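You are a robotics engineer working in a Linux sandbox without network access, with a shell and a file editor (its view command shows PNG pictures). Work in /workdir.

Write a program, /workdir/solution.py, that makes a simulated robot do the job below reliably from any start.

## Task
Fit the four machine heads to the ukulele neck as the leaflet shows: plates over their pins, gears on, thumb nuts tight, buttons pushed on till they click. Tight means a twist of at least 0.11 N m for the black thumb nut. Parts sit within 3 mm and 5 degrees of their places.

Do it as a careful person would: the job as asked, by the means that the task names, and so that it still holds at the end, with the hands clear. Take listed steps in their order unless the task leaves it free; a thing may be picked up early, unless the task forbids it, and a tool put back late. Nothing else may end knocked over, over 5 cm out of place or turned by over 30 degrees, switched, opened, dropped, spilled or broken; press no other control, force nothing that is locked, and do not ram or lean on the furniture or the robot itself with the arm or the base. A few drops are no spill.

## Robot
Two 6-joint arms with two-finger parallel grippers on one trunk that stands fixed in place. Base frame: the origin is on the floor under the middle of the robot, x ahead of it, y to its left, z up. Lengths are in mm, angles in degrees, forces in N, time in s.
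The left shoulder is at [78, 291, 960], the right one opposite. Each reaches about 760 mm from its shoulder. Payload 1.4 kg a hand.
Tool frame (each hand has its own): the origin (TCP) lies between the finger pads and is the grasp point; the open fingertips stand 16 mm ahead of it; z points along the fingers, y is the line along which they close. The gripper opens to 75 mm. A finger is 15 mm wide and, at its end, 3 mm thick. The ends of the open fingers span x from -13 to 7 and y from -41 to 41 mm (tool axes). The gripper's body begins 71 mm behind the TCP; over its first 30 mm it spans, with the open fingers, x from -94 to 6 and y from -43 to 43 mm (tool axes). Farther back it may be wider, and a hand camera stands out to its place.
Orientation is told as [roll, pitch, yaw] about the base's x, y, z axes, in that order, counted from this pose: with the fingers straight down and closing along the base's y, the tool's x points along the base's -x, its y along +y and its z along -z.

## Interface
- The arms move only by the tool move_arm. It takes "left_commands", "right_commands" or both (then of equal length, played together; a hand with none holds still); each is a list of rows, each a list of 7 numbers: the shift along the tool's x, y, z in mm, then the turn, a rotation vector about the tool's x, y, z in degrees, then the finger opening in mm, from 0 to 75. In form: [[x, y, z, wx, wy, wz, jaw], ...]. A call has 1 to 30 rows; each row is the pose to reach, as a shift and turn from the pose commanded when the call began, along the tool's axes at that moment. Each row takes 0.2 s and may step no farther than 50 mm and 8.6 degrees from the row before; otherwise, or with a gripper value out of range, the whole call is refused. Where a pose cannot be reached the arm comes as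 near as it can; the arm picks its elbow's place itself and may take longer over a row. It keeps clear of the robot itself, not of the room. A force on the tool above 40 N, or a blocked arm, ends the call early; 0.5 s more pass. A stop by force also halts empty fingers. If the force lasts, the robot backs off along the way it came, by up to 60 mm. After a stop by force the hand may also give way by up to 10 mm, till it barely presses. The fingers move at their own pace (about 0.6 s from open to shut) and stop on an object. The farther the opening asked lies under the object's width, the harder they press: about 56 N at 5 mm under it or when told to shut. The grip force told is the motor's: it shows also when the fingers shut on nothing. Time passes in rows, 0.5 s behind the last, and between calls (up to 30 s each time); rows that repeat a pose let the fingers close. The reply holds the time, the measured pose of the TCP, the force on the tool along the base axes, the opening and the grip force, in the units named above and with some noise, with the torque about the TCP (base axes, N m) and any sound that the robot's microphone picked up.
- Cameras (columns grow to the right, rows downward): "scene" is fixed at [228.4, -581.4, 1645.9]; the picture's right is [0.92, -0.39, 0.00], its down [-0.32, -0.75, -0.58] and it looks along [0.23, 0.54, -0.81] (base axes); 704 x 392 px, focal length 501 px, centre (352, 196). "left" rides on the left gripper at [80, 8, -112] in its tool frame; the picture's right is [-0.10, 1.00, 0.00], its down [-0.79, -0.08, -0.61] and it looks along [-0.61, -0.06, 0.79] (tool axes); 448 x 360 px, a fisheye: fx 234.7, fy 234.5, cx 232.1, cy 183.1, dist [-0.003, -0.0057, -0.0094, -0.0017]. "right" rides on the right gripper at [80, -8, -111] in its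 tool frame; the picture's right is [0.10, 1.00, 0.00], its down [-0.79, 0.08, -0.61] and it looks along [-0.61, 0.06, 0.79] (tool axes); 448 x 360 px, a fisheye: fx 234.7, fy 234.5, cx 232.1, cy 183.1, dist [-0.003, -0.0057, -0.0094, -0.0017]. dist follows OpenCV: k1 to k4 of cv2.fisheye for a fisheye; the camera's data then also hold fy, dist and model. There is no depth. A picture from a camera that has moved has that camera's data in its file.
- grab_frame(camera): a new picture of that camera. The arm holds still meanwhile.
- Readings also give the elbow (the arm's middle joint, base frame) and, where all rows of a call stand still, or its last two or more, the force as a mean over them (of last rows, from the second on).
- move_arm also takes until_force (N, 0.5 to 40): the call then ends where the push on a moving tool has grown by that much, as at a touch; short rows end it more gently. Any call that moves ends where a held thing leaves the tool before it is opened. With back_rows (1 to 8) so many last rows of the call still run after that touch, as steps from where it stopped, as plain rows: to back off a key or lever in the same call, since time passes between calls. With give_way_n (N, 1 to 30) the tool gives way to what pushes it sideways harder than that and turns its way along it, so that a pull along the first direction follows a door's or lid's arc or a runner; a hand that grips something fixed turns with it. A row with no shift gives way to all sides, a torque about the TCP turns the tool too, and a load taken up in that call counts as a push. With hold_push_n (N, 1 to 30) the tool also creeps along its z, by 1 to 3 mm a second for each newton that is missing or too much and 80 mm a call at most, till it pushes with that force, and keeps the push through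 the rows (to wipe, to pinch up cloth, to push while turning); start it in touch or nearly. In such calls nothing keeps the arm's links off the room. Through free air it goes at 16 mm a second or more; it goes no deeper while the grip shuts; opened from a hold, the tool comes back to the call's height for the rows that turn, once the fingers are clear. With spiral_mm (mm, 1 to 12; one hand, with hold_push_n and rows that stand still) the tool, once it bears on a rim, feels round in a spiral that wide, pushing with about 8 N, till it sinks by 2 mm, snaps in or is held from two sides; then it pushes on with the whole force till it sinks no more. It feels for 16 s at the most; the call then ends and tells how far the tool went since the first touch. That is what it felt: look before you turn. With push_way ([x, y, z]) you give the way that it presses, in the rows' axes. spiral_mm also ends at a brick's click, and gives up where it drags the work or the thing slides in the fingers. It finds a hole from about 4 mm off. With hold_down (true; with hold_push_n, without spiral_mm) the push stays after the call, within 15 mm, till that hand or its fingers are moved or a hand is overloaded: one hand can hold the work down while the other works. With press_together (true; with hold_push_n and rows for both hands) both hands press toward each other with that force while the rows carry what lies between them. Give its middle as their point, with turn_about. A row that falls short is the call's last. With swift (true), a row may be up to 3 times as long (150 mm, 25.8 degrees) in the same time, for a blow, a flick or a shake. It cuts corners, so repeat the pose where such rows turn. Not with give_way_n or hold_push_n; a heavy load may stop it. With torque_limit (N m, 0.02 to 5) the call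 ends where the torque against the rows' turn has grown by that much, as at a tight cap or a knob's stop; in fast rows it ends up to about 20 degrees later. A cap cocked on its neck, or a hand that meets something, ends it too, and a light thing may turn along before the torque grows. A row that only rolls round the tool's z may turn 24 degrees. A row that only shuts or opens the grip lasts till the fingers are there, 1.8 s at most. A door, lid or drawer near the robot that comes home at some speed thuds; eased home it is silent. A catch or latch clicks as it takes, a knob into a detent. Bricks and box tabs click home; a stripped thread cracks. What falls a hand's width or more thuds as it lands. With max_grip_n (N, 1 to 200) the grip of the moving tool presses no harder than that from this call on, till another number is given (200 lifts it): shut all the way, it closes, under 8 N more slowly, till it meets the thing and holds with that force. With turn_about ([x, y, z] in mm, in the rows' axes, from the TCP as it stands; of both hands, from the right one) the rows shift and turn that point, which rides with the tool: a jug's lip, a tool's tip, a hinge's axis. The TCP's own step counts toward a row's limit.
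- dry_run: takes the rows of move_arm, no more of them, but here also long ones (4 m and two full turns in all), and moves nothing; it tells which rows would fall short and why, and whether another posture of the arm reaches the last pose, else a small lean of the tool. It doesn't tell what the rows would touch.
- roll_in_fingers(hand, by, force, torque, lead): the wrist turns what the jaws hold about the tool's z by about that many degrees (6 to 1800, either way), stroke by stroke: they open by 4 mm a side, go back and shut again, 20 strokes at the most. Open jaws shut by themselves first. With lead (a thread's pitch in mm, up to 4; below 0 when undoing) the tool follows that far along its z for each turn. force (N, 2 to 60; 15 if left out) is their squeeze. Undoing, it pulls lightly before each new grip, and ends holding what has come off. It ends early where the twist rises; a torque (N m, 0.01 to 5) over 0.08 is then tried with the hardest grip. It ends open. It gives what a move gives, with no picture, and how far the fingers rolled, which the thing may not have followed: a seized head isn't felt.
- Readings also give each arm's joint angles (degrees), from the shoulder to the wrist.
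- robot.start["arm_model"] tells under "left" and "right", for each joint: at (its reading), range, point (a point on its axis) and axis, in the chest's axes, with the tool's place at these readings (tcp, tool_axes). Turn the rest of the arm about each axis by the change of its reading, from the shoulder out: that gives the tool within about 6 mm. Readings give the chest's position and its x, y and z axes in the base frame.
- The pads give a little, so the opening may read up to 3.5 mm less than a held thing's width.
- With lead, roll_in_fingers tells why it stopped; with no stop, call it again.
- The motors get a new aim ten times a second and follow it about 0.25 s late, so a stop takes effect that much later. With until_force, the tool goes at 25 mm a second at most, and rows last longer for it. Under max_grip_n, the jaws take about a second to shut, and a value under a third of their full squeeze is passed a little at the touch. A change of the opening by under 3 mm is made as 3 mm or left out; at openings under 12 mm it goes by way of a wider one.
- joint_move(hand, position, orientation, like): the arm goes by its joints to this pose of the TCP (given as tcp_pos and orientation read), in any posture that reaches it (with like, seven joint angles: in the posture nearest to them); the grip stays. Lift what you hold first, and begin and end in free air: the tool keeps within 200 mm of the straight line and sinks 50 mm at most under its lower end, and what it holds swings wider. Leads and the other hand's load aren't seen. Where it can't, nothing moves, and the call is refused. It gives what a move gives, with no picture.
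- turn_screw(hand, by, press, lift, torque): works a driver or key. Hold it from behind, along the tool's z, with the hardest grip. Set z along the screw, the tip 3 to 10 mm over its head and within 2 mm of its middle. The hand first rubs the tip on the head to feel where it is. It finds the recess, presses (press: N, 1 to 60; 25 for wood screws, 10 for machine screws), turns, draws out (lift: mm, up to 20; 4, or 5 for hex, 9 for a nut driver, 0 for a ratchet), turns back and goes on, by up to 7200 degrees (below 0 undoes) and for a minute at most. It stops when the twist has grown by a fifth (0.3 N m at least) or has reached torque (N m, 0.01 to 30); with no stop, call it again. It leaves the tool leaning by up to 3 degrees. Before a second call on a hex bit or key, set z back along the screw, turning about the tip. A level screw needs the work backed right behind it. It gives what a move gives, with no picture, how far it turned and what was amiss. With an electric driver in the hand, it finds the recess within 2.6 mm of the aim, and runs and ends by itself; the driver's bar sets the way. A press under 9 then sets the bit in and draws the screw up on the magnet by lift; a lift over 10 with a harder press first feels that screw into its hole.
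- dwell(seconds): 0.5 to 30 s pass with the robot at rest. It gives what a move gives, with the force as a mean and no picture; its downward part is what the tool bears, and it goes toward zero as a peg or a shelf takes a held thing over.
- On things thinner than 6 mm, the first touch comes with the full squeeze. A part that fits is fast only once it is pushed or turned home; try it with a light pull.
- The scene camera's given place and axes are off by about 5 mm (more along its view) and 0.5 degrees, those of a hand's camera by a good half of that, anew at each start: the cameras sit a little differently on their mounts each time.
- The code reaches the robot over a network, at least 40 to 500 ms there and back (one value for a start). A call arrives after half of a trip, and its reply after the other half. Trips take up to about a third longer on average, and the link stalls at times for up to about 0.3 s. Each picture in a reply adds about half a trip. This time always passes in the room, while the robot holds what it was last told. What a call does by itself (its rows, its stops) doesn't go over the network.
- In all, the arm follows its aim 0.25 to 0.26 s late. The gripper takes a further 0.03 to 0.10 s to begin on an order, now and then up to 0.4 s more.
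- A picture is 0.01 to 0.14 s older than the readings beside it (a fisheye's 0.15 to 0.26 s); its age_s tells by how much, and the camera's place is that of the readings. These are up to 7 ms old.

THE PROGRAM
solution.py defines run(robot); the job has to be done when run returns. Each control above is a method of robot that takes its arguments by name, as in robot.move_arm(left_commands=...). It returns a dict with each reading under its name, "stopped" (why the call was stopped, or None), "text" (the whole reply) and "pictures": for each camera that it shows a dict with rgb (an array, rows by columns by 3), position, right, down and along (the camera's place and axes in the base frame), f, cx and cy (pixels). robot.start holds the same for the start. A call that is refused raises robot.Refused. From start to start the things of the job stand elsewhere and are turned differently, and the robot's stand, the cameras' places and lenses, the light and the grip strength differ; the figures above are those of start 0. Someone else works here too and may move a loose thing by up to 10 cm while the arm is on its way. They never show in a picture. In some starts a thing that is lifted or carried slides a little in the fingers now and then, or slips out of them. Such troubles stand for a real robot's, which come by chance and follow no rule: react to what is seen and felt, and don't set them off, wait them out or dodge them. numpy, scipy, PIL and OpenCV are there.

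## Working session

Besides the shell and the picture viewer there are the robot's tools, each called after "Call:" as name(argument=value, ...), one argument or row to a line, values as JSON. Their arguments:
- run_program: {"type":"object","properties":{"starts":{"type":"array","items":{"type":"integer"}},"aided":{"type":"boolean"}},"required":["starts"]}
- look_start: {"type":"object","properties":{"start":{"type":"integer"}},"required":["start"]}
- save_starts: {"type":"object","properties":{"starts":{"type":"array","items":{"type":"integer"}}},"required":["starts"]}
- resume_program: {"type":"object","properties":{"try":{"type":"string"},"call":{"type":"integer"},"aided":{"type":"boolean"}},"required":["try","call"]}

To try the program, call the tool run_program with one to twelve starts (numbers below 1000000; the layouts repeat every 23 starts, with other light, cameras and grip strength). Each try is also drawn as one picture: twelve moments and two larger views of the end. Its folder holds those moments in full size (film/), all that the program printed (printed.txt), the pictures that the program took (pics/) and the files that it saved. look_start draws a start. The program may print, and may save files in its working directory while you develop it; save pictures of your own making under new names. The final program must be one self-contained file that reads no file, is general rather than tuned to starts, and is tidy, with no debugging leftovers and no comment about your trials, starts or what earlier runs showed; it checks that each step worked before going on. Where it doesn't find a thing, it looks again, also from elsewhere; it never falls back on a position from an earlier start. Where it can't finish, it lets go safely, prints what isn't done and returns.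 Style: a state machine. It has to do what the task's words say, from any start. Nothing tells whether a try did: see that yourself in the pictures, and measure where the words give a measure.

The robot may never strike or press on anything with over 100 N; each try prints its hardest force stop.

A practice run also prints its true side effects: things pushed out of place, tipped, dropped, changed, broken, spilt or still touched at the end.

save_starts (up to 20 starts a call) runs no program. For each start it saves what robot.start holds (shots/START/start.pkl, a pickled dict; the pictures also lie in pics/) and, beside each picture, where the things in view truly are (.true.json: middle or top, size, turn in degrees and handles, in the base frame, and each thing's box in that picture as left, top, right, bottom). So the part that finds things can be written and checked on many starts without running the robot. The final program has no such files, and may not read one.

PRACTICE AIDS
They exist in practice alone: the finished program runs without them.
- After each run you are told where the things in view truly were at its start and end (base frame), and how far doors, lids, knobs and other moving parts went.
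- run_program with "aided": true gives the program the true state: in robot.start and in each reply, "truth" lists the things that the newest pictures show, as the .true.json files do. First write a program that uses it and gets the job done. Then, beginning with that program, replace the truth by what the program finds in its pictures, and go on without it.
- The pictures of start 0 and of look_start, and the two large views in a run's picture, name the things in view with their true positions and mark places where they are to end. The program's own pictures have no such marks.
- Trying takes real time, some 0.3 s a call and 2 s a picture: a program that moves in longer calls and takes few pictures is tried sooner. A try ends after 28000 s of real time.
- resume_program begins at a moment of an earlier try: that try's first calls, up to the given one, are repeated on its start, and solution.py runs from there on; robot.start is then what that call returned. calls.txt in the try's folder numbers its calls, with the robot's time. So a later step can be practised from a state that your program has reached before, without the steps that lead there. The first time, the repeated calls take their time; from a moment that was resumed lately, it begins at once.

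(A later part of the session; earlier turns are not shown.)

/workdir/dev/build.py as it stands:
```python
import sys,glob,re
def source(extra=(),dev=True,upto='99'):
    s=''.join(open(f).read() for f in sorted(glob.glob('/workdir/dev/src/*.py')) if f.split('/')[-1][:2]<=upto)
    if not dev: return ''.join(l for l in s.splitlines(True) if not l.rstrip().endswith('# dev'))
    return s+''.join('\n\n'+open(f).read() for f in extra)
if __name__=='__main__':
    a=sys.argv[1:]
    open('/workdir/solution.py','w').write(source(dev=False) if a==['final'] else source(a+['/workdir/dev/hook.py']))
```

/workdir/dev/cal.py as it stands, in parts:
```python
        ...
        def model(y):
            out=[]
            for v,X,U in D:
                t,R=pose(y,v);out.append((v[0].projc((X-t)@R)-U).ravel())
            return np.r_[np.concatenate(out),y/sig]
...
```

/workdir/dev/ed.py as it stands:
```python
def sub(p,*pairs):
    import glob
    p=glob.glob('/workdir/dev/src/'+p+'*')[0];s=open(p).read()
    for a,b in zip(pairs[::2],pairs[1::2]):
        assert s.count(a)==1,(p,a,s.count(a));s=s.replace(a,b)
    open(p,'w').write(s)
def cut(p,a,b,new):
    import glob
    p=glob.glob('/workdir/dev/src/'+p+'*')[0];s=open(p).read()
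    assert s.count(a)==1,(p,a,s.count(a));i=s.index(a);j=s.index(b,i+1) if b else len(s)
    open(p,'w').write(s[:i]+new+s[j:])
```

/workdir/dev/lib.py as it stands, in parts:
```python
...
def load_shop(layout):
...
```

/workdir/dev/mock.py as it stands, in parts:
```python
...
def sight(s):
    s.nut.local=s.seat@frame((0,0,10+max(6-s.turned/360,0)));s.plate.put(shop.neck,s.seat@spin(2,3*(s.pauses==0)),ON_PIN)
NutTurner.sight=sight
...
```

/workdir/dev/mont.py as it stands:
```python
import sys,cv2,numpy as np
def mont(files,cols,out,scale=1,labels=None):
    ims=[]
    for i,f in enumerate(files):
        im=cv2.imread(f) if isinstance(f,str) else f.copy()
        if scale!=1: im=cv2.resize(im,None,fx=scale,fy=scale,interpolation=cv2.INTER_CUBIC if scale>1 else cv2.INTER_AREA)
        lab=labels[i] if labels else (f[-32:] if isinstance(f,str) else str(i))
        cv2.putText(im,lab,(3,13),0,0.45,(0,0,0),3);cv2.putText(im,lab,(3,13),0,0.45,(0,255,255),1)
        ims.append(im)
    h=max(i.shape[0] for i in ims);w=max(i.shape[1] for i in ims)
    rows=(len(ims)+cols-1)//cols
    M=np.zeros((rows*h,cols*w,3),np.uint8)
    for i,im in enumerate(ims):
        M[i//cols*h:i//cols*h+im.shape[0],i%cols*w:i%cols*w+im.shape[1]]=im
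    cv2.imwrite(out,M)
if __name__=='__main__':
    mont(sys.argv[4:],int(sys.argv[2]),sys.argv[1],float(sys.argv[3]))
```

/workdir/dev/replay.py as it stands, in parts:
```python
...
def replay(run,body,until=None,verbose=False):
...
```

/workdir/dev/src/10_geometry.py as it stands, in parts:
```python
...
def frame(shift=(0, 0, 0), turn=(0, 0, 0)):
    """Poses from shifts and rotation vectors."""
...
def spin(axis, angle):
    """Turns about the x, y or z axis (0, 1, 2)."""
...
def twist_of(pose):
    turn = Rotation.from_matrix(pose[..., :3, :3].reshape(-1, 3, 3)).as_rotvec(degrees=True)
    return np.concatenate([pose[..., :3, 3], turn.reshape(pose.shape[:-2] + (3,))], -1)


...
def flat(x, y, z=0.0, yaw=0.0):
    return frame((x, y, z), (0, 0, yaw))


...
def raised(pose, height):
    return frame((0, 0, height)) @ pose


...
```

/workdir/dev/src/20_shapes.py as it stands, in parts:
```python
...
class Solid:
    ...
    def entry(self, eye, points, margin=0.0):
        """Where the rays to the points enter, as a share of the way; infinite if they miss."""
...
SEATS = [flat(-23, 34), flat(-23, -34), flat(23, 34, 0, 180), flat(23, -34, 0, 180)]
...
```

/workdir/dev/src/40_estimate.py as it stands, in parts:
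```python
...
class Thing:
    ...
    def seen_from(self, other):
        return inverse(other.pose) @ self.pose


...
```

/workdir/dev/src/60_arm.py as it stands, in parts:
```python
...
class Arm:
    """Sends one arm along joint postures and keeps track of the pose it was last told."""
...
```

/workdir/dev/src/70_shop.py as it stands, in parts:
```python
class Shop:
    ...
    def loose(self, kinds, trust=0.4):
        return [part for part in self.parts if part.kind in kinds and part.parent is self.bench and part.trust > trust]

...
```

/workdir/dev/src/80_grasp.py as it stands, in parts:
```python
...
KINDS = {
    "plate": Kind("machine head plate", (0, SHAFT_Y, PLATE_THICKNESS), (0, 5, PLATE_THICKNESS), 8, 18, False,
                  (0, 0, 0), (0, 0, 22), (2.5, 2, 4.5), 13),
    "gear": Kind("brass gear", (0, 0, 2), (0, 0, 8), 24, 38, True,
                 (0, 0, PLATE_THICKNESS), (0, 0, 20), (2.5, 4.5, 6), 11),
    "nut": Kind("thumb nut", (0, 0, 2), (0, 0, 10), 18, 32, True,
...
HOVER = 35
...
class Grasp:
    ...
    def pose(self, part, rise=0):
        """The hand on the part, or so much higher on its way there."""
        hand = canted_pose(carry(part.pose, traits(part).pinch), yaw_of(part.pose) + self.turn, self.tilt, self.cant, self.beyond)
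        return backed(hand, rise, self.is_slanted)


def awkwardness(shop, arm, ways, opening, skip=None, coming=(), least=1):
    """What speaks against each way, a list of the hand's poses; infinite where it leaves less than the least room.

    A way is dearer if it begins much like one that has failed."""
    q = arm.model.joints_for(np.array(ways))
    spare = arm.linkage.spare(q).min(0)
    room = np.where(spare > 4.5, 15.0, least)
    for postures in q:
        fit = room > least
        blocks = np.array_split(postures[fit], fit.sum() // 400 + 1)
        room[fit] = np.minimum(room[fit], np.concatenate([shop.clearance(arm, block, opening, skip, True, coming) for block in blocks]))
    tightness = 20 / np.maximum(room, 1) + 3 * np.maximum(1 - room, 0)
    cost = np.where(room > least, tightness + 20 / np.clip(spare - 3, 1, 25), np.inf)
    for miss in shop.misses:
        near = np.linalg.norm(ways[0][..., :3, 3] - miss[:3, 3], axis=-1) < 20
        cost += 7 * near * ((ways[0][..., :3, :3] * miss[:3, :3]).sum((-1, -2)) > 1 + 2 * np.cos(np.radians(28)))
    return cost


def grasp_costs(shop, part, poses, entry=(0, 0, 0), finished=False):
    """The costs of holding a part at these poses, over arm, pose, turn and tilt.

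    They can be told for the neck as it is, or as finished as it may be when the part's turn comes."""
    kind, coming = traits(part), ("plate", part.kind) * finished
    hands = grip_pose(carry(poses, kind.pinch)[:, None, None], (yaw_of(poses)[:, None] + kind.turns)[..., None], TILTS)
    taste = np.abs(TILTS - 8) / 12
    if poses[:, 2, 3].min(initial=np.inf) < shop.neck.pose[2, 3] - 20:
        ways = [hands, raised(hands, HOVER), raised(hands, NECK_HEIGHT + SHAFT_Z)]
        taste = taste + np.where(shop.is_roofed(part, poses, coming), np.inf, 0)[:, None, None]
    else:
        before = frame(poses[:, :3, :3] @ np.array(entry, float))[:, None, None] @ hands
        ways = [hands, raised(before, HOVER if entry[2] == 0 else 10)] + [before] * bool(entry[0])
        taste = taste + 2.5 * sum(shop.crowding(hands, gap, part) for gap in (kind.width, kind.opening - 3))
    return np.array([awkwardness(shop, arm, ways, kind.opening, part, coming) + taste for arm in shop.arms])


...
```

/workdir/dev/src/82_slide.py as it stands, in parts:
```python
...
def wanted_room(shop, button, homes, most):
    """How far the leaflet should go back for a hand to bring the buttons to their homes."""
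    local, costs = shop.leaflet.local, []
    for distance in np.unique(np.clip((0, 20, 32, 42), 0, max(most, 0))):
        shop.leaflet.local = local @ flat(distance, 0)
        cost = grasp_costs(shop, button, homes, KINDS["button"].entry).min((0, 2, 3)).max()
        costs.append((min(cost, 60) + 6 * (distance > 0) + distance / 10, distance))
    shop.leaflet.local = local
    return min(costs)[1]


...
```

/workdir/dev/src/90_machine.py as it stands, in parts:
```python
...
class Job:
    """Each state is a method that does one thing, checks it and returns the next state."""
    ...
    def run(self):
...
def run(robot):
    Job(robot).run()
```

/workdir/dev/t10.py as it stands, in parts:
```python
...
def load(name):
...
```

```bash
cd /workdir && cat dev/src/60_arm.py dev/src/88_button.py; sed -n '/^def let_go/,/^def [a-z_]*(.*/p' dev/src/85_skills.py; sed -n '/^def line_up/,/^$/p' dev/src/85_skills.py
```

```text
# -------------------------------------------------------------------------------------- motion

class Trouble(Exception):
    """A step did not go as meant."""


class Arm:
    """Sends one arm along joint postures and keeps track of the pose it was last told."""

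    STEP_MM, STEP_DEGREES = 36, 6
    STIFFNESS = np.array([80, 80, 80, 10, 10, 10])  # N m per radian

    def __init__(self, robot, belief, side):
        self.robot, self.side = robot, side
        self.model = ArmModel(belief, robot.start, side)
        self.linkage = self.model.linkage
        self.reply = robot.start
        self.aim, self.settled = self.model.read, 0
        self.jaw = min(self.gap, 75)
        self.held = self.hold = None

    @property
    def gap(self):
        return self.reply[self.side + "_finger_gap"]

    @property
    def force(self):
        return np.array(self.reply.get(self.side + "_mean force", self.reply[self.side + "_force"]))

    @property
    def torque(self):
        return np.array(self.reply[self.side + "_wrist_torque"])

    @property
    def pose(self):
        return self.model.pose

    @property
    def aimed_joints(self):
        return self.linkage.joints(self.aim)

    def send(self, postures, jaws=None, **options):
        """Play one row per posture. Returns why the robot ended early, if it did."""
        poses = self.linkage.pose(np.clip(postures, self.linkage.limits[:, 0] + 1, self.linkage.limits[:, 1] - 1))
        jaws = np.broadcast_to(self.jaw if jaws is None else jaws, len(poses))
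        while len(poses):
            twists = twist_of(inverse(self.aim) @ poses[:30])
            steps = np.linalg.norm(np.diff(twists, axis=0, prepend=0).reshape(-1, 2, 3), axis=2)
            allowed = (steps < np.array([49, 8.5]) * (1 + 2 * options.get("swift", 0))).all(1)
            count = int(np.cumprod(allowed & (np.linalg.norm(twists[:, 3:], axis=1) < 175)).sum())
            if count == 0:
                poses, jaws = np.r_[[self.aim @ twisted(twists[0] / 2)], poses], np.r_[jaws[0], jaws]
                continue
            rows = np.c_[twists[:count], np.clip(jaws[:count], 0, 75)].tolist()
            try:
                self.reply = self.robot.move_arm(**{self.side + "_commands": rows}, **options)
            except self.robot.Refused as refusal:
                return str(refusal)
            ended = self.reply["stopped"] or next((key for key in self.reply if "out of reach" in key), None)
            self.aim, self.jaw = read_pose(self.reply, self.side) if ended else poses[count - 1], jaws[count - 1]
            self.model.note(self.reply, self.aim)
            if ended:
                self.settled = 0
                return ended
            poses, jaws = poses[count:], jaws[count:]
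        return None

    def between(self, postures, step=STEP_MM):
        """Rows from the present aim through these postures."""
        rows = [self.aimed_joints]
        for goal in postures:
            if self.linkage.spare(goal) < -1:
                raise Trouble(f"the {self.side} arm does not reach there")
            poses = self.linkage.pose(np.linspace(rows[-1], goal, 13))
            twists = twist_of(inverse(poses[:-1]) @ poses[1:]) * 12
            need = max(np.linalg.norm(twists[:, :3], axis=1).max() / step,
                       np.linalg.norm(twists[:, 3:], axis=1).max() / self.STEP_DEGREES)
            rows += list(np.linspace(rows[-1], goal, int(need) + 2)[1:])
        return rows[1:]

    def strain(self, q, point, force, torque=(0, 0, 0)):
        """How far beyond a posture to aim for a point of the tool to exert a force and a torque (N m)."""
        load = np.r_[np.degrees(force) / 1000, torque] @ self.linkage.jacobian(q, point)
        return np.degrees(load / self.STIFFNESS) * (1 + self.model.BENDING)

    def rocked(self, rows, point=TIP, count=9):
        """The rows with a rocking about a point of the tool that dies away at the last of them.

        It moves every joint beyond its friction, which so leaves the joints where they are aimed."""
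        slope = self.linkage.jacobian(rows[0], point)
        turn = np.r_[0, 0, 0, carry(spin(2, rows[-1][0]), (0.95, 0.85, 0.5))]
        swing = np.linalg.solve(slope.T @ slope + 0.01 * np.eye(6), slope.T @ turn)
        rows = list(rows) + [rows[-1]] * count
        return [row + swing * min(left / count, 1) * (-1) ** left for left, row in zip(range(len(rows))[::-1], rows)]

    def play(self, rows, jaws=None, **options):
        ended = self.send(rows, jaws, **options)
        if ended:
            raise Trouble(f"the {self.side} arm ended early: {ended}")

    def move(self, postures, jaw=None, settle=False, step=STEP_MM):
        """Go through free air."""
        rows = self.between(postures, step)
        self.play(rows + (self.rocked(rows[-1:]) if settle else []), jaw)
        if settle:
            self.settled += 1
            self.aim = self.aim @ twisted(twist_of(inverse(self.aim) @ self.model.read) / min(self.settled, 10))

    def glide(self, goal, point=TIP, force=(0, 0, 0), torque=(0, 0, 0), step=3):
        """Go a short way to a true pose and press there with a point of the tool."""
        q = self.model.joints_for(goal)
        rows = self.between([q], step)
        if np.any(force) or np.any(torque):
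            rows += list(q + np.outer((0, 0, 0.3, 0.6, 1), self.strain(q, point, force, torque)))
        self.play(self.rocked(rows, point))

    def within_reach(self, pose):
        """The pose, leaned toward or away from the shoulder as little as the joints need."""
        tip, leans = carry(pose, TIP), span(24, 2)
        pivot = flat(*tip, bearing(tip - self.linkage.foot))
        poses = pivot @ spin(1, leans) @ inverse(pivot) @ pose
        return poses[np.argmax(np.minimum(self.linkage.spare(self.model.joints_for(poses)), 2) - np.abs(leans) / 100)]

    def lift(self, height, step=6):
        self.glide(self.within_reach(raised(self.pose, height)), step=step)

    def coax(self, goal, point, press, drag, lean, captive):
        """Work a hole over the peg on whose end its rim has caught.

        One side of the rim leans ahead, dips past the end and is drawn against the peg's flank. That
        centres the hole, which is then righted. A captive hole is first pushed to the other side."""
        marks = [(0, 0, 0, 0.5), (4, 1, -0.8, 1)] if captive else [(0, 1, 0, 0), (3, 1, 0, 1)]
        marks = np.array(marks + [(10, 1, 1, 1), (12, 1, 1, 1), (17, 0, 0.5, 1), (19, 0, 0, 1)])
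        leans, drags, presses = (np.interp(np.arange(20), marks[:, 0], column) for column in marks.T[1:])
        q = self.model.joints_for(leaned(goal, point, press, drag, lean * leans))
        q += [self.strain(row, point, a * drag + b * press) for row, a, b in zip(q, drags, presses)]
        self.play(self.rocked(self.between(q[:1], 6) + list(q[1:]), point))

    def set_jaw(self, *openings):
        self.play([self.aimed_joints] * len(openings), openings)


# ------------------------------------------------------------------------ pushing the buttons on

class ButtonPusher:
    """Finds the shaft with the held button's socket and pushes the button home."""

    MOUTH = -9.3  # how far from its home the button meets the shaft's end
    PUSHES = (13, 18, 24)

    def __init__(self, shop, arm, plate):
        self.shop, self.arm, self.plate, self.button = shop, arm, plate, arm.held

    @property
    def home(self):
        return button_home(self.shop, self.plate)

    @property
    def off(self):
        return offset(self.shop, self.button, self.home)

    @property
    def socket(self):
        return carry(self.button.seen_from(self.arm.model), (13.5, 0, 4.5))

    def along(self, force):
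        return force * (self.shop.neck.pose @ self.home)[:3, 0]

    def hand(self, depth):
        return hand_for(self.arm, self.shop.neck.pose @ self.home @ flat(depth, 0))

    def go(self, depth, force=0):
        self.arm.glide(self.hand(depth), self.socket, self.along(force))
        note("BUTTON", depth, force, self.off, self.arm.force)  # dev
        return self.off

    def sight(self):
        self.shop.measure(check_hold(self.shop, self.arm), self.plate)
        note("SHAFT", twist_of(self.plate.seen_from(self.shop.neck)), self.off)  # dev

    def slant(self, attempt):
        """The way to tip the button, which changes from try to try, and as much lean as the arm allows."""
        axes = (self.shop.neck.pose @ self.home)[:3, :3]
        corners = np.roll(grid([0], (0.6, -0.6), (0.8, -0.8)), -attempt, axis=0) @ axes.T
        for lean, tipping in itertools.product((7, 4, 0), corners):
            hands = np.array([leaned(self.hand(self.MOUTH + depth), self.socket, axes[:, 0], tipping, lean) for depth in (-6, 8)])
            if self.arm.linkage.spare(self.arm.model.joints_for(hands)).min() > 1.5:
                return tipping, lean
        raise Trouble("the shaft is beyond the arm's reach")

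    def offer(self, attempt):
        """Set the socket askew on a corner of the shaft's end and coax it on."""
        arm, ahead = self.arm, self.along(1)
        tipping, lean = self.slant(attempt)

        def beside(depth):
            return frame(-1.4 * tipping) @ self.hand(depth)

        def advance(depth, lead=(0, 0, 0)):
            """Returns by how much the socket falls short of its goal."""
            arm.glide(frame(lead) @ leaned(beside(depth), self.socket, ahead, tipping, lean), self.socket)
            note("askew", lean, depth, carry(beside(depth), self.socket) - carry(arm.pose, self.socket), arm.force)  # dev
            return carry(beside(depth), self.socket) - carry(arm.pose, self.socket)

        # What the joints' friction takes off a step through free air is added to the steps that follow.
        advance(self.MOUTH - 6)
        lead = np.clip(advance(self.MOUTH - 2), -6, 6)
        for depth in self.MOUTH + np.array([4, 8]):
            lag = ahead @ advance(depth, lead)
            if lag > 2:
                break
        arm.coax(beside(depth - lag + 1.5), self.socket, 1.2 * ahead, 1.2 * tipping, lean, False)
        note("OFFER", attempt, self.off, arm.force)  # dev
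        return self.off[0] > self.MOUTH + 2.5 and np.abs(self.off[1:3]).max() < 4 and self.is_captive()

    def is_captive(self):
        """Whether the shaft keeps the button from following the hand sideways."""
        hand, axes, places = self.arm.pose, (self.shop.neck.pose @ self.home)[:3, :3], []
        for way in (1, -1):
            self.arm.glide(frame(axes @ (1, 5 * way, 3 * way)) @ hand, self.socket)
            places.append(self.off[1:3])
        note("captive", places[0] - places[1])  # dev
        return np.linalg.norm(places[0] - places[1]) < 5

    def withdraw(self):
        """Back straight off the shaft, or away from beside it."""
        arm = self.arm
        arm.glide(frame(self.along(self.MOUTH - 6 - self.off[0])) @ arm.pose, self.socket)

    def enter(self):
        for attempt in range(8):
            self.sight()
            if self.offer(attempt):
                return
            self.withdraw()
        raise Trouble("the button's socket does not find the shaft")

    def push(self):
        """Push in ever harder pulses until it clicks; without a click, try it with a light pull."""
        arm = self.arm
        self.go(-2, 2)
        for force in self.PUSHES:
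            q = arm.model.joints_for(self.hand(self.off[0]))
            strain = arm.strain(q, self.socket, self.along(force))
            rising = np.linspace(0, 1, int(np.abs(strain).max() / 5) + 3)
            rows = list(q + np.outer(np.r_[rising, 1, 1, 1, rising[:0:-1], 2 / force], strain))
            arm.send(arm.between(rows[:1]) + rows[1:])
            note("PUSH", force, self.off, arm.reply.get("heard"), arm.reply["stopped"])  # dev
            if any(sound in str(arm.reply.get("heard")) for sound in ("snap", "click")):
                return
        depth = self.off[0]
        if self.go(depth - 3, -2.5)[0] < depth - 3:
            raise Trouble("the button has not clicked")


def button_home(shop, plate):
    seat = plate.seen_from(shop.neck)
    return flat(*seat[:2, 3], 0, yaw_of(seat)) @ frame(KINDS["button"].home)
def let_go(shop, arm, parent, opening):
    part, arm.held = arm.held, None
    if part is not None:
        part.hand_over(parent)
    q = arm.model.q
    arm.play([q] * 5, [arm.jaw, arm.jaw, opening, opening, opening], max_grip_n=200)
    arm.lift(18)


def set_down(shop, arm, goal):
def line_up(shop, arm, goal):
    """Bring the held part to a pose in the neck's frame, looking and correcting."""
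    for attempt in range(4):
        view = check_hold(shop, arm)
        off = offset(shop, arm.held, goal)
        note("line up", off)  # dev
        if view.anchored and attempt and np.linalg.norm(off[:3]) < 1.8:
            return
        hand = hand_for(arm, shop.neck.pose @ goal)
        if np.linalg.norm(off[3:]) > 15 or arm.linkage.spare(arm.model.joints_for(hand)) < 1:
            raise Trouble("the part has shifted too far in the fingers")
        arm.glide(hand)
```

```bash
cd /workdir && sed -n 323,372p runs/040_start206/notes.txt | cut -c1-170; grep -n "TROUBLE" -B14 runs/040_start209/notes.txt | cut -c1-170 | head -40
```

```text
[269 t=743] PLAN gear 2 [597.12  99.04 745.73] left 0.0 40.0 True 14.09 4.8 [578.64 -23.55 793.64] 0 0
[272 t=755]   see neck ok sup 0.56 n 66 sur 1.0 [-1.21  0.36 -1.12  0.1   0.25  0.02]
[272 t=755]   see gear NO sup 0.00 n 22 sur 0.0 [-0. -0. -0. -0.  0. -0.]
[272 t=755]   see gear ok sup 0.81 n 53 sur 0.3 [-0.63 -0.11 -0.16 -0.03  0.02  0.04]
[272 t=755] confirm gear 0.83 0.55 [ 0.1  -0.02  0.    0.    0.   -0.  ] True
[272 t=755] STATE pick
[274 t=759]   see neck NO sup 0.35 n 57 sur 0.5 [-0.1  -0.14 -0.29  0.02 -0.   -0.01]
[274 t=759]   see gear NO sup 0.07 n 15 sur 1.3 [-0.04  0.09  1.16 -0.05 -0.1   0.01]
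[274 t=759]   see gear ok sup 0.66 n 56 sur 1.8 [-0.37 -0.58 -0.62  0.01  0.1  -0.07]
[275 t=764] touch -0.66
[276 t=768] pick off [ 0.47 -0.79  0.19 -0.03  0.09  0.02]
[277 t=770] gap 22.9 52.1
[279 t=771]   see neck ok sup 0.57 n 71 sur 0.9 [0.47 0.37 0.22 0.01 0.02 0.04]
[279 t=771]   see gear NO sup 0.00 n 24 sur 0.6 [ 0.04 -0.08 -0.22  0.01  0.04 -0.01]
[279 t=771]   see gear NO sup 0.40 n 43 sur 0.6 [-0.14 -0.21 -0.01 -0.04  0.14  0.02]
[279 t=771]   see gear NO sup 0.40 n 43 sur 0.6 [-0.14 -0.21 -0.01 -0.04  0.14  0.02]
[279 t=771] STATE bring
[281 t=778]   see neck ok sup 0.67 n 164 sur 1.8 [ 0.7  -0.01  1.09 -0.13 -0.15 -0.3 ]
[281 t=778]   see gear NO sup 0.62 n 56 sur 0.4 [-0.09 -0.01  0.08 -0.01  0.01  0.  ]
[281 t=778]   see gear ok sup 0.89 n 38 sur 1.2 [ 0.41 -0.11  0.3  -0.05 -0.01  0.04]
[281 t=778]   see gear ok sup 0.45 n 42 sur 0.3 [-0.22 -0.03 -0.04 -0.09  0.05  0.01]
[281 t=778] line up [-1.77 -0.57 10.05 -0.21  0.52  0.33]
[283 t=782]   see neck ok sup 0.71 n 141 sur 0.7 [-0.08  0.03 -0.05 -0.   -0.   -0.11]
[283 t=782]   see gear ok sup 0.81 n 58 sur 0.5 [-0.12  0.01  0.03  0.    0.05  0.  ]
[283 t=782]   see gear NO sup 0.15 n 39 sur 0.3 [ 0.03 -0.   -0.08  0.02  0.    0.  ]
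[283 t=782]   see gear NO sup 0.36 n 42 sur 0.6 [-0.13  0.19 -0.11 -0.25  0.13 -0.02]
[283 t=782]   see gear NO sup 0.36 n 42 sur 0.6 [-0.13  0.19 -0.11 -0.25  0.13 -0.02]
[283 t=782] line up [-0.4  -1.13 -0.92 -0.07  0.16 -0.04]
[283 t=782] STATE put_on
[284 t=785] lower 11 0 [ 3.19  0.77 16.54  0.19 -0.74 -0.21] [-2.1  1.7  0.1]
[285 t=788] lower 19 0 [-0.11 -0.43 18.29 -0.16  0.15 -0.02] [ 0.6  0.2 -0.6]
[286 t=788]   see neck ok sup 0.71 n 139 sur 0.5 [ 0.16 -0.05  0.17 -0.03 -0.02 -0.03]
[286 t=788]   see gear ok sup 0.75 n 56 sur 0.9 [ 0.06 -0.1   0.21 -0.02 -0.04  0.  ]
[286 t=788]   see gear NO sup 0.21 n 39 sur 0.3 [ 0.01 -0.   -0.11  0.02  0.01 -0.  ]
[286 t=788]   see gear NO sup 0.26 n 43 sur 0.2 [ 0.04  0.05  0.03 -0.06  0.15 -0.01]
[286 t=788]   see gear NO sup 0.26 n 43 sur 0.2 [ 0.04  0.05  0.03 -0.06  0.15 -0.01]
[287 t=792] lower 11 0 [-1.56 -0.54 10.89 -0.07  0.28  0.06] [-0.5  0.7 -0.4]
[288 t=795] lower 4.6 0 [ 0.09  0.11  8.27 -0.06 -0.02  0.04] [-1.2  0.7  1. ]
[289 t=802] coax 0 [-0.26  0.52  8.17 -0.01  0.22 -0.06] [-1.1  1.2  2.2]
[291 t=806] TROUBLE the left arm ended early: stopped in row 10 (left hand): the arm was blocked; the commanded pose is now the measured one
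[291 t=806] STATE recover
[291 t=806] STATE put_back
[295 t=820]   see neck NO sup 0.71 n 24 sur 0.4 [ 0.06  0.11  0.11 -0.07 -0.    0.05]
[295 t=820]   see gear NO sup 0.59 n 17 sur 1.9 [-0.38  1.81 -2.7   0.21  0.26  0.14]
[295 t=820]   see gear ok sup 0.43 n 42 sur 0.3 [-0.06  0.13  0.05 -0.    0.05 -0.01]
[296 t=826] set down at 0.78 [-0.4  0.9  3.8]
[298 t=831] STATE choose
[298 t=831] STATE approach
[298 t=831] PLAN gear 2 [603.86 162.87 745.38] left 45.0 40.0 True 16.02 6.72 [578.87 -23.7  793.32] 0 0
[298 t=831] rise 10
115-[178 t=628]   see neck ok sup 0.57 n 160 sur 1.8 [ 1.03  1.64  2.01  0.3  -0.33  0.11]
116-[178 t=628]   see nut ok sup 0.92 n 26 sur 1.0 [ 0.71  0.07  0.19 -0.06  0.16  0.  ]
117-[179 t=634] set down at -0.1 [0.4 0.2 3.8]
118-[181 t=639] STATE choose
119-[181 t=639] STATE approach
120-[181 t=639] PLAN gear aside [500.76 -32.06 746.8 ] left 45.0 -4.0 False 14.44 14.44 nip -10.0 3.0
121-[182 t=656] rise 30
122-[185 t=666]   see neck ok sup 0.92 n 134 sur 2.3 [ 2.27 -0.45 -0.89 -0.11 -0.07  0.43]
123-[187 t=670]   see neck ok sup 0.78 n 112 sur 1.9 [ 0.74 -0.05 -0.23 -0.1   0.05  0.32]
124-[187 t=670] STATE pick
125-[189 t=674]   see neck ok sup 0.91 n 100 sur 1.9 [ 0.58 -0.16  0.79 -0.04 -0.08 -0.15]
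126-[190 t=679] touch -0.66
127-[191 t=682] pick off [-0.24 -0.58 -0.9   0.07 -0.05 -0.01]
128-[192 t=684] gap 0.0 40.8
129:[192 t=684] TROUBLE the fingers did not close on the brass gear
```

```bash
cd /workdir && python3 - <<'E'
import sys;sys.path.insert(0,'dev')
from ed import *
sub('80','''def awkwardness(shop, arm, ways, opening, skip=None, coming=(), least=1):
    """What speaks against each way, a list of the hand's poses; infinite where it leaves less than the least room.

    A way is dearer if it begins much like one that has failed."""''','''def awkwardness(shop, arm, ways, opening, skip=None, coming=(), least=1, least_spare=4.5):
    """What speaks against each way, a list of the hand's poses; infinite where it leaves too little room or reach.

    A way is dearer if it begins much like one that has failed."""''',
'room = np.where(spare > 4.5, 15.0, least)','room = np.where(spare > least_spare, 15.0, least)',
'20 / np.clip(spare - 3, 1, 25), np.inf)\n    for miss','20 / np.clip(spare - 3, 0.6, 25), np.inf)\n    for miss',
'''ways = [hands, raised(before, HOVER if entry[2] == 0 else 10)] + [before] * bool(entry[0])''','''ways = [hands, raised(before, 10 if any(entry) else HOVER)] + [before] * bool(entry[0])''',
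'''    return np.array([awkwardness(shop, arm, ways, kind.opening, part, coming) + taste for arm in shop.arms])''',
'''    least_spare = 1.5 if entry[0] else 4.5  # the far shafts may lie at the very end of the arms' reach
    return np.array([awkwardness(shop, arm, ways, kind.opening, part, coming, 1, least_spare) + taste for arm in shop.arms])''')
sub('82','''    """How far the leaflet should go back for a hand to bring the buttons to their homes."""''','''    """How far the leaflet should go back for a hand to bring the buttons to their homes, even if it is 3 mm nearer than it seems."""''',
'shop.leaflet.local = local @ flat(distance, 0)\n        cost','shop.leaflet.local = local @ flat(distance - 3, 0)\n        cost')
E
sed -i "s/s.seat@spin(2,3\*(s.pauses==0))/s.seat@spin(2,3 if s.pauses==0 else float(os.environ.get('YAW',0)))/" dev/mock.py
cat > dev/t41.py <<'E'
from lib import *
for L in list(range(23))+[122]:
    shop=load_shop(L);button=max(shop.loose(['button']),key=lambda p:p.trust)
    homes=shop.neck.pose@np.array(SEATS[2:])@frame(KINDS['button'].home)
    d=wanted_room(shop,button,homes,42);shop.leaflet.local=shop.leaflet.local@flat(d,0)
    shop.fitted={(k,s) for k in ('plate','gear','nut') for s in range(4)}
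    print(L,twist_of(shop.leaflet.seen_from(shop.neck))[[0,1,5]].round(),'push',d,*[grasp_costs(shop,button,shop.neck.pose@np.array(SEATS)@spin(2,y)@frame(KINDS['button'].home),KINDS['button'].entry).min((0,2,3)).round(0) for y in (-5,-3,0,3,5)])
E
python3 dev/t41.py; (YAW=-3.5 python3 dev/mock.py 122 | cut -c1-2000) & (YAW=-3.5 python3 dev/mock.py 18 | cut -c1-2000) ; wait
```

```text
0 [ 99. -59.   1.] push 0 [2. 2. 5. 6.] [2. 2. 5. 6.] [2. 2. 5. 6.] [2. 2. 5. 7.] [2. 2. 5. 7.]
1 [  76. -131.   -4.] push 0 [3. 2. 7. 6.] [3. 2. 7. 6.] [3. 2. 7. 6.] [3. 2. 7. 6.] [3. 2. 7. 6.]
2 [101. -86.  -1.] push 0 [2. 2. 3. 2.] [2. 2. 3. 2.] [2. 2. 3. 2.] [2. 2. 3. 2.] [2. 2. 3. 2.]
3 [ 91. -82.   6.] push 42 [2. 2. 4. 4.] [2. 2. 4. 4.] [2. 2. 4. 4.] [2. 2. 4. 4.] [2. 2. 4. 4.]
4 [101. -59.  -0.] push 0 [2. 2. 3. 4.] [2. 2. 3. 4.] [2. 2. 3. 4.] [2. 2. 3. 4.] [2. 2. 3. 4.]
5 [104. -77.   1.] push 0 [2. 2. 6. 5.] [2. 2. 6. 5.] [2. 2. 6. 5.] [2. 2. 6. 5.] [2. 2. 6. 5.]
6 [100. -65.  -1.] push 0 [2. 2. 3. 2.] [2. 2. 3. 2.] [2. 2. 3. 2.] [2. 2. 3. 2.] [2. 2. 3. 2.]
7 [ 79. -76.   3.] push 20 [2. 2. 5. 5.] [2. 2. 4. 5.] [2. 2. 4. 5.] [2. 2. 4. 5.] [2. 2. 4. 5.]
8 [  94. -135.    6.] push 20 [2. 2. 4. 3.] [2. 2. 4. 3.] [2. 2. 4. 3.] [2. 2. 4. 3.] [2. 2. 4. 3.]
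9 [101. -62.   1.] push 0 [2. 2. 6. 5.] [2. 2. 6. 5.] [2. 2. 6. 4.] [2. 2. 6. 5.] [2. 2. 6. 5.]
10 [ 71. -56.   2.] push 0 [2. 2. 5. 6.] [2. 2. 5. 5.] [2. 2. 5. 5.] [2. 2. 4. 5.] [2. 2. 4. 5.]
11 [ 75. -14.   1.] push 0 [2. 2. 5. 7.] [2. 2. 5. 6.] [2. 2. 5. 6.] [2. 2. 5. 7.] [2. 2. 5. 7.]
12 [ 99. -92.  -3.] push 0 [2. 2. 4. 4.] [2. 2. 4. 4.] [2. 2. 4. 4.] [2. 2. 4. 4.] [2. 2. 4. 4.]
13 [100. -53.  -1.] push 0 [2. 2. 3. 4.] [2. 2. 3. 4.] [2. 2. 3. 4.] [2. 2. 3. 4.] [2. 2. 3. 4.]
14 [ 88. -35.   6.] push 32 [2. 2. 3. 3.] [2. 2. 3. 3.] [2. 2. 3. 3.] [2. 2. 3. 3.] [2. 2. 3. 3.]
15 [ 99. -86.   1.] push 0 [2. 2. 6. 5.] [2. 2. 6. 5.] [2. 2. 6. 5.] [2. 2. 6. 5.] [2. 2. 6. 5.]
16 [  81. -101.    6.] push 0 [2. 2. 7. 4.] [2. 2. 6. 4.] [2. 2. 5. 4.] [2. 2. 5. 4.] [2. 2. 4. 3.]
17 [  73. -122.   -1.] push 0 [2. 2. 7. 5.] [2. 2. 7. 5.] [2. 2. 7. 5.] [2. 2. 7. 5.] [2. 2. 7. 6.]
18 [  93. -187.    5.] push 42 [2. 2. 3. 3.] [2. 2. 3. 3.] [2. 2. 3. 3.] [2. 2. 3. 3.] [2. 2. 3. 3.]
19 [103. -62.   0.] push 0 [2. 2. 3. 2.] [2. 2. 3. 2.] [2. 2. 3. 2.] [2. 2. 3. 2.] [2. 2. 3. 2.]
20 [  90. -122.   -3.] push 0 [2. 2. 6. 5.] [2. 2. 6. 5.] [2. 2. 6. 5.] [2. 2. 6. 5.] [2. 2. 6. 5.]
21 [ 98. -74.   1.] push 0 [2. 2. 6. 5.] [2. 2. 6. 5.] [2. 2. 6. 5.] [2. 2. 6. 5.] [2. 2. 6. 5.]
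22 [  70. -186.   -3.] push 20 [ 2.  2. 12.  5.] [2. 2. 9. 5.] [2. 2. 7. 5.] [2. 2. 7. 5.] [2. 2. 7. 6.]
122 [  70. -186.   -3.] push 20 [2. 2. 9. 5.] [2. 2. 9. 5.] [2. 2. 7. 5.] [2. 2. 7. 5.] [2. 2. 7. 6.]
LAYOUT 122
PUSH AT 1 [  0. 100.   0.  38.] 20.0 | LEAFLET [  70. -186.  -50.   -0.   -0.   -3.] | plate0 [ 404 -227] r20:7/4 | plate1 [ 467 -328] r20:9/4 | plate2 [ 466 -141] r20via:26/4 | plate2 [375 -75] l35:15/4 | plate3 [ 480 -235] r30via:24/5 | plate3 [ 441 -294] r25:11/4 | gear0 [340  62] r25:9/4 | rise 50 | gear1 [452 -73] r15:7/3 | gear2 [597  99] l40:14/5 | gear3 [604 163] l45:21/6 | nut0 [330 170] r20:7/3 | S S nut1 [ 370 -149] r15:5/3 | S S nut2 [503  90] r30:8/4 | S S nut3 [487  42] r25:9/5 | rise 30 | S S button0 [398  -2] r10:5/2 | button1 [445  75] r20:7/4 | button2 [493 142] l10via:23/2 | button2 [345 -33] r45:15/5 | button3 [465  -9] r-10via:24/6 | button3 [345 -33] r40:10/5 | All four machine heads are fitted.
sim 2240 cpu 31
LAYOUT 18
PUSH AT 0 [  0. 100. -30.  50.] 42.0 | LEAFLET [  91. -188.  -50.   -0.   -0.    5.] | buttonaside [444 217] l35via:18/5 | nutaside [402 278] l-8via:9/9 | rise 30 | plate0 [455 144] l10:5/2 | plate1 [530 125] l20:9/4 | plate2 [574  65] r45via:21/5 | plate2 [441 138] l10:6/2 | plate3 [628 -45] r40via:22/6 | plate3 [441 138] l10:6/2 | gear0 [532 461] l10:6/3 | gear1 [479 413] l10:6/3 | gear2 [324 273] l10:5/2 | gear3 [503 194] l-14via:9/9 | rise 40 | gear3 [459 168] l10:6/2 | nut0 [442 436] l10:5/2 | S S nut1 [388 224] l10:5/2 | S S nut2 [432 210] l5:6/4 | rise 20 | S S nut3 [204 281] l-30:22/12 | S S button0 [316 151] l10:5/2 | button1 [360 126] l10:5/2 | button2 [257 228] l20:7/4 | button3 [393  78] l10via:15/2 | button3 [411 132] l20:7/3 | All four machine heads are fitted.
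sim 2299 cpu 63
```

```bash
cd /workdir && python3 - <<'E'
import pickle,numpy as np
np.set_printoptions(suppress=True,precision=1,linewidth=200)
s,log=pickle.load(open('runs/040_start206/log.pkl','rb'))
for n in range(287,294):
    nm,k,r=log[n-1]
    print(n,nm,r.get('left_joint angles'),r.get('left_force'),r.get('left_tcp_pos'),r.get('stopped'),len(k.get('left_commands',[])))
print(np.array(log[290][1]['left_commands']))
print(log[290][2]['text'][:600])
E
sed -n '/^def thread/,/^def sink/p' dev/src/85_skills.py
```

```text
287 move_arm [26.8, 64.6, 0.0, 47.3, 38.4, 70.9, -28.1] [-0.5, 0.7, -0.4] [573.4, 2.0, 811.9] None 12
288 move_arm [26.8, 65.0, 0.0, 47.2, 37.7, 70.9, -28.0] [-1.2, 0.7, 1.0] [574.8, 0.9, 809.1] None 12
289 move_arm [26.8, 65.4, 0.0, 46.3, 38.6, 70.9, -28.3] [-1.1, 1.2, 2.2] [574.7, 1.5, 808.7] None 30
290 move_arm [26.1, 75.7, 0.0, 28.5, 55.0, 69.5, -28.2] [-3.8, 2.9, -0.6] [560.1, 11.3, 787.8] None 5
291 move_arm [26.7, 79.1, 0.0, 21.2, 55.6, 70.3, -28.1] [1.7, -1.8, -1.2] [573.3, 1.6, 793.0] stopped in row 10 (left hand): the arm was blocked; the commanded pose is now the measured one 10
292 move_arm [26.6, 71.9, 0.0, 28.8, 54.5, 70.3, -28.0] [0.5, 1.2, 0.3] [568.6, 4.1, 824.2] None 21
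293 move_arm [26.7, 66.8, 0.0, 36.3, 51.4, 70.5, -27.8] [-1.3, 0.7, -1.5] [563.7, 6.2, 835.7] None 12
[[ 35.6 -13.8  11.6   2.5   6.9  -2.6   0. ]
 [ 71.1 -27.5  23.3   5.   13.8  -5.2   0. ]
 [ 48.6 -20.3  15.7   5.2   8.9  -4.1   0. ]
 [ 77.8 -36.   21.2   6.5  15.6  -6.3   0. ]
 [ 55.5 -28.8  14.4   6.8  10.7  -5.2   0. ]
 [ 84.3 -44.5  18.8   8.   17.5  -7.3   0. ]
 [ 62.2 -37.3  12.6   8.3  12.4  -6.3   0. ]
 [ 90.5 -52.9  16.    9.5  19.3  -8.4   0. ]
 [ 65.5 -41.6  11.6   9.1  13.3  -6.8   0. ]
 [ 90.5 -52.9  16.    9.5  19.3  -8.4   0. ]]
t: 806.3
left_tcp_pos: [573.3, 1.6, 793.0]
left_orientation: [-5.2, -30.4, -57.6]
left_force: [1.7, -1.8, -1.2]
left_wrist_torque: [-0.05, -0.06, 0.01]
left_finger_gap: 22.9
left_finger_force: 52.4
left_joint angles: [26.7, 79.1, 0.0, 21.2, 55.6, 70.3, -28.1]
left_elbow: [309.9, 175.1, 1010.1]
right_tcp_pos: [297.2, -339.9, 1008.3]
right_orientation: [0.6, 1.2, -8.8]
right_force: [-0.2, 0.5, -0.6]
right_wrist_torque: [0.0, 0.01, 0.0]
right_finger_gap: 35.1
right_finger_force: 0.2
right_joint angles: [-9.8, 4.0, 0.0, 94.2, 82.9, 89.4, -1.0]
right_elbow: [98.0, -307.0, 1223.1]
left joints allow 
def thread(shop, arm, home):
    """Get the held part's hole over the tip of its post, lifting off and looking again where it misses."""
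    kind = KINDS[arm.held.kind]
    for attempt, aside in enumerate(ring(7, 2.5)):
        if kind.rest:
            caught = feel_post(shop, arm, home, aside, (-1) ** attempt)
        else:
            caught = lower(shop, arm, home, kind.threaded, 0, aside) < kind.threaded + 2.5
        if caught:
            return
        lower(shop, arm, home, kind.entry[2] - 1)
        check_hold(shop, arm)
    raise Trouble(f"the {kind.name} misses its post")


def feel_post(shop, arm, home, aside, way):
    """A nut takes in no more than the post's point.

    Whether that already holds it, or else it rests lower at a place than with its face on the post."""
    kind, beside = KINDS["nut"], 6 * way * unit((inverse(shop.neck.pose) @ arm.pose)[:2, 1])
    if lower(shop, arm, home, kind.entry[2], 0, beside) < 9 and np.linalg.norm(offset(shop, arm.held, home)[:2]) < 3.2:
        return lower(shop, arm, home, kind.threaded, 2) < 9
    top = lower(shop, arm, home, kind.threaded + 1, 3, beside)
    lower(shop, arm, home, max(top + 2.5, kind.entry[2] - 2), 0, aside)
    return 0.8 < top - lower(shop, arm, home, top - 1.8, 3, aside) < 4.5


def work_down(shop, arm, home, height, attempt, lean=6, press=2.0, drag=2.5):
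    """Coax the held part past what it has caught on at a height."""
    angle = 2.4 * attempt
    way = arm.pose[:3, 1] * np.cos(angle) + np.cross(arm.pose[:3, 1], DOWN) * np.sin(angle)
    goal = hand_for(arm, shop.neck.pose @ raised(home, height))
    arm.coax(goal, arm.held.seen_from(arm.model)[:3, 3], press * DOWN, drag * way, lean, True)
    note("coax", attempt, offset(shop, arm.held, home), arm.force)  # dev
    return offset(shop, arm.held, home)[2]


def sink(shop, arm, home):
```

```bash
cd /workdir && python3 - <<'E'
import pickle,numpy as np
np.set_printoptions(suppress=True,precision=1,linewidth=200)
s,log=pickle.load(open('runs/040_start206/log.pkl','rb'))
print(np.array(log[288][1]['left_commands'])[::3]);print(np.array(log[289][1]['left_commands']));print(log[289][1].keys(),log[289][2]['text'][-300:]);print(log[290][2]['text'][550:])
E
sed -n '/^def sink/,/^def [a-z_]*(.*/p' dev/src/85_skills.py;  sed -n '/^def lower/,/^def [a-z_]*(.*/p' dev/src/85_skills.py; sed -n '/def jacobian/,/^$/p' dev/src/30_kinematics.py; sed -n '/^class ArmModel/,$p' dev/src/40_estimate.py
```

```text
[[  3.3  -0.8   0.4   0.8  -0.5   0.    0. ]
 [ 11.  -12.1   4.9  -0.8   3.3   0.8   0. ]
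 [ 17.4 -16.3   6.9  -1.2   1.9   2.9   0. ]
 [ 12.2   2.7   2.8  -5.9   3.2   3.1   0. ]
 [ 11.8  14.7  -1.1  -7.    0.5   3.9   0. ]
 [ 10.3  11.7   0.5  -5.6   2.7   1.9   0. ]
 [ 11.7   6.8   1.9  -0.6   0.6  -0.1   0. ]
 [ 12.7  -4.    4.3   0.2   3.2  -1.    0. ]
 [ 13.2  -3.8   4.2   1.1   1.6  -0.7   0. ]
 [ 12.9  -3.9   4.3   0.6   2.5  -0.8   0. ]]
[[ -3.1   1.   -1.9   0.4  -1.7   0.5   0. ]
 [ -7.4   1.5  -3.3  -1.   -0.    0.1   0. ]
 [ -9.2   5.   -3.6   0.6  -1.6   0.3   0. ]
 [-11.1   6.8  -3.8  -0.3   1.1  -0.6   0. ]
 [-14.6  11.8  -2.9   1.3  -0.6  -0.5   0. ]]
dict_keys(['left_commands']) r_gap: 35.1
right_finger_force: 0.1
right_joint angles: [-9.8, 4.0, 0.0, 94.2, 83.0, 89.5, -1.0]
right_elbow: [98.0, -307.0, 1223.1]
left joints allow a turn about the tool's z of: [90.0, -10.0]
chest position: [0.0, -0.0, 960.0]
chest axes: [[1.0, 0.0, 0.0001], [0.0, 1.0, 0.0], [-0.0001, 0.0, 1.0]]
t_elbow: [98.0, -307.0, 1223.1]
left joints allow a turn about the tool's z of: [90.0, 0.0]
chest position: [0.0, -0.0, 960.0]
chest axes: [[1.0, 0.0, 0.0], [0.0, 1.0, 0.0], [0.0, 0.0, 1.0]]
stops so far: 1
stopped in row 10 (left hand): the arm was blocked; the commanded pose is now the measured one
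def sink(shop, arm, home):
    """Get the held part past the shoulder of its post and down to its home."""
    kind = KINDS[arm.held.kind]
    shoulder = SHOULDER - kind.home[2]
    height = lower(shop, arm, home, shoulder - 3.5)
    for attempt in range(6):
        if height < shoulder - 2:
            return lower(shop, arm, home, 0, 3)
        height = work_down(shop, arm, home, shoulder - 1, attempt)
    raise Trouble(f"the {kind.name} does not go down its post")


def draw_off(shop, arm, home):
def lower(shop, arm, home, height, force=0, aside=(0, 0)):
    """Bring the held part to a height over its home and press. Returns the height that it gets to."""
    point = arm.held.seen_from(arm.model)[:3, 3]
    arm.glide(hand_for(arm, shop.neck.pose @ flat(*aside, height) @ home), point, force * DOWN)
    note("lower", height, force, offset(shop, arm.held, home), arm.force)  # dev
    return offset(shop, arm.held, home)[2]


def ring(count, radius):
    def jacobian(self, q, point=(0, 0, 0)):
        """Motion of a point of the tool (mm) and turn (degrees) in base axes, per degree of each joint."""
        poses = self.pose(q + np.vstack([np.zeros(6), 0.01 * np.eye(6)])) @ frame(point)
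        moves = twist_of(inverse(poses[0]) @ poses[1:]) / 0.01
        return np.vstack([poses[0, :3, :3] @ moves[:, :3].T, poses[0, :3, :3] @ moves[:, 3:].T])

class ArmModel:
    """Where a hand and its camera truly are, given the motors' readings."""

    DOUBTS = {
        "zero": [1.5, 2, 2, 2.5, 2.5, 2.5],
        "gain": [0.3, 0.3, 0.3, 0.3, 0.3, 0.3],
        "sag": [0, 0.6, 0.6, 1, 1, 0],
        "foot": [3, 3, 3, 0.3, 0.3, 0.3],
        "wrist": [3, 3, 3, 1, 1, 1],
        "camera": [2.5, 2.5, 2.5, 0.4, 0.4, 0.4],
        "drift": [0.08, 0.1, 0.1, 0.15, 0.15, 0.15],
        "play": [0.08, 0.03, 0.03, 0.06, 0.08, 0.12],
    }
    MIDDLE = np.array([0, 45, 80, 45, 90, 0])
    BENDING = 0.055

    def __init__(self, belief, start, side):
        self.belief, self.side = belief, side
        self.linkage = Linkage(start, side)
        self.read = read_pose(start, side)
        self.q, self.lag = self.linkage.joints(self.read), np.zeros(6)
        self.mount = inverse(self.read) @ camera_pose(start["pictures"][side])
        self.forget()

    def forget(self):
        for name, sigma in self.DOUBTS.items():
            self.belief.reset((self.side, name), np.array(sigma))

    def note(self, reply, aim):
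        """Take new readings. Links bend under a load; errors that no formula holds fade as the joints move."""
        self.read = read_pose(reply, self.side)
        q = self.linkage.joints(self.read)
        self.lag = self.linkage.joints(aim) - q
        q = q - self.BENDING * (self.lag - np.clip(self.lag, -0.4, 0.4))
        moved = np.abs(q - self.q)
        self.q = q
        self.belief.fade((self.side, "drift"), np.full(6, np.exp(-moved.max() / 40)), self.DOUBTS["drift"])
        self.belief.fade((self.side, "play"), np.exp(-(moved / 0.25) ** 2), self.DOUBTS["play"])

    def block(self, x, name):
        return x[..., self.belief.blocks[self.side, name]]

    def true_poses(self, x, q):
        error = (self.block(x, "zero") + self.block(x, "drift") + self.block(x, "play")
                 + self.block(x, "gain") * (q - self.MIDDLE) / 60 + self.block(x, "sag") * self.linkage.leverage(q))
        foot = frame(self.linkage.foot)
        return (foot @ twisted(self.block(x, "foot")) @ inverse(foot)
                @ self.linkage.pose(q + error) @ twisted(self.block(x, "wrist")))

    def poses(self, x):
        return self.true_poses(x, self.q)

    def camera_poses(self, x, q):
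        return self.true_poses(x, q) @ self.mount @ twisted(self.block(x, "camera"))

    @property
    def pose(self):
        return self.poses(self.belief.mean)

    def pose_at(self, q):
        return self.true_poses(self.belief.mean, q)

    def joints_for(self, pose):
        """The readings at which the hand truly has this pose."""
        q = self.linkage.joints(pose @ inverse(self.pose) @ self.read)
        for _ in range(4):
            q = self.linkage.joints(pose @ inverse(self.pose_at(q)) @ self.linkage.pose(q))
        return q


def read_pose(reply, side):
    pose = np.eye(4)
    pose[:3, :3] = Rotation.from_euler("xyz", reply[side + "_orientation"], degrees=True).as_matrix()
    pose[:3, 3] = reply[side + "_tcp_pos"]
    return pose @ spin(1, 180)


def camera_pose(data):
    pose = np.eye(4)
    pose[:3, :3] = Rotation.from_matrix(np.array([data["right"], data["down"], data["along"]]).T).as_matrix()
    pose[:3, 3] = data["position"]
    return pose
```

```bash
cd /workdir && cat > dev/t42.py <<'E'
from replay import *
_send=Arm.send
def send(s,p,*a,**k):
    n=s.robot.n
    if n>=int(sys.argv[2])-2:
        print('call',n+1,'limits',s.linkage.limits.T.round(),'crook',s.linkage.crook,'aimq',s.aimed_joints,'q',s.model.q);print(np.array(p)[::1 if n>=int(sys.argv[2])-1 else 6].round(1))
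    return _send(s,p,*a,**k)
Arm.send=send
replay(sys.argv[1],lambda r:Job(r).run(),int(sys.argv[2])+1)
E
SOL=040_start206 python3 dev/t42.py 040_start206 290 | cut -c1-220 | head -60
```

```text
bring: the right arm ended early: stopped in row 3 (right hand): the held thing left the tool; the commanded pose is now the measured one
bring: the right arm ended early: stopped in row 4 (right hand): the held thing left the tool; the commanded pose is now the measured one
call 289 limits [[-173.  -88.   22.  -88.    2. -118.]
 [ 148.  118.  175.   88.  178.  118.]] crook -13.76671877060086 aimq [-26.8   65.24  47.56  37.21 109.14  28.15] q [-26.77  65.08  47.05  37.89 109.18  28.09]
[[-26.4  64.5  49.7  35.9 110.3  28.5]
 [-28.5  61.   58.9  30.7 106.3  29.8]
 [-27.1  60.7  58.4  27.7 102.7  31. ]
 [-26.   65.   49.8  35.8 108.8  28.9]
 [-26.6  65.5  49.   37.7 109.4  28.3]]
call 290 limits [[-173.  -88.   22.  -88.    2. -118.]
 [ 148.  118.  175.   88.  178.  118.]] crook -13.76671877060086 aimq [-26.8   65.97  47.8   38.72 108.74  28.15] q [-26.76  65.37  46.4   38.49 109.1   28.28]
[[-26.4  64.9  49.8  36.6 110.1  28.5]
 [-27.2  66.4  45.4  40.  107.7  27.8]
 [-26.3  67.   44.5  39.9 110.3  28.5]
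 [-26.8  71.8  33.8  47.7 108.   27.8]
 [-25.9  74.5  28.7  49.7 110.6  28.6]
 [-26.5  82.4   9.4  63.  108.2  27.9]
 [-25.8  80.7  13.8  60.5 110.9  28.4]
 [-26.7  82.6   9.7  65.2 108.7  27.6]
 [-26.   80.9  14.   62.7 111.4  28.1]
 [-26.8  82.7   9.9  67.5 109.2  27.2]
 [-26.2  81.   14.2  65.  111.9  27.8]
 [-27.   82.9  10.1  69.7 109.7  26.9]
 [-26.3  81.1  14.3  66.1 112.2  27.6]
 [-27.   82.9  10.1  69.7 109.7  26.9]
 [-26.4  76.4  26.6  57.1 111.8  27.7]
 [-27.1  73.9  31.4  54.6 109.   27.1]
 [-26.5  69.3  41.5  46.4 111.1  28. ]
 [-27.3  68.9  41.9  46.  108.3  27.4]
 [-26.6  65.2  50.2  38.7 110.4  28.2]
 [-27.2  66.9  45.8  41.4 107.7  27.6]
 [-26.4  65.1  49.9  36.9 110.   28.5]
 [-27.1  66.8  45.9  40.3 107.6  27.8]
 [-26.5  65.3  49.4  37.3 109.7  28.4]
 [-27.   66.6  46.4  39.9 107.9  27.9]
 [-26.6  65.5  49.   37.7 109.4  28.3]
 [-27.   66.4  46.9  39.5 108.2  28. ]
 [-26.7  65.7  48.5  38.1 109.2  28.3]
 [-26.9  66.2  47.3  39.1 108.5  28.1]
 [-26.8  65.9  48.   38.5 108.9  28.2]
 [-26.8  66.   47.8  38.7 108.7  28.1]]
put_on: the left arm ended early: stopped in row 10 (left hand): the arm was blocked; the commanded pose is now the measured one
call 292 limits [[-173.  -88.   22.  -88.    2. -118.]
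 [ 148.  118.  175.   88.  178.  118.]] crook -13.76671877060086 aimq [-26.64  78.58  22.16  55.09 109.69  28.12] q [-26.64  78.58  22.16  55.09 109.69  28.12]
[[-27.   79.1  20.3  56.4 108.5  27.6]
 [-26.3  76.3  25.9  53.2 110.9  28.6]
 [-27.   77.9  21.5  56.1 108.5  27.6]
 [-26.3  75.1  27.1  52.8 111.   28.6]
 [-27.   76.8  22.7  55.7 108.5  27.6]
 [-26.3  73.9  28.3  52.5 111.   28.6]
 [-26.9  75.6  23.9  55.4 108.5  27.6]
 [-26.3  72.7  29.5  52.1 111.   28.6]
 [-26.9  74.4  25.1  55.  108.6  27.6]
 [-26.2  71.5  30.7  51.8 111.1  28.6]
 [-26.9  73.2  26.3  54.7 108.6  27.6]
 [-26.2  70.4  31.9  51.4 111.1  28.6]
 [-26.9  72.5  27.2  54.3 108.7  27.6]
 [-26.3  70.6  31.4  51.7 110.8  28.5]
 [-26.8  72.2  27.8  54.  109.   27.7]
 [-26.4  70.9  30.8  52.1 110.5  28.4]
```

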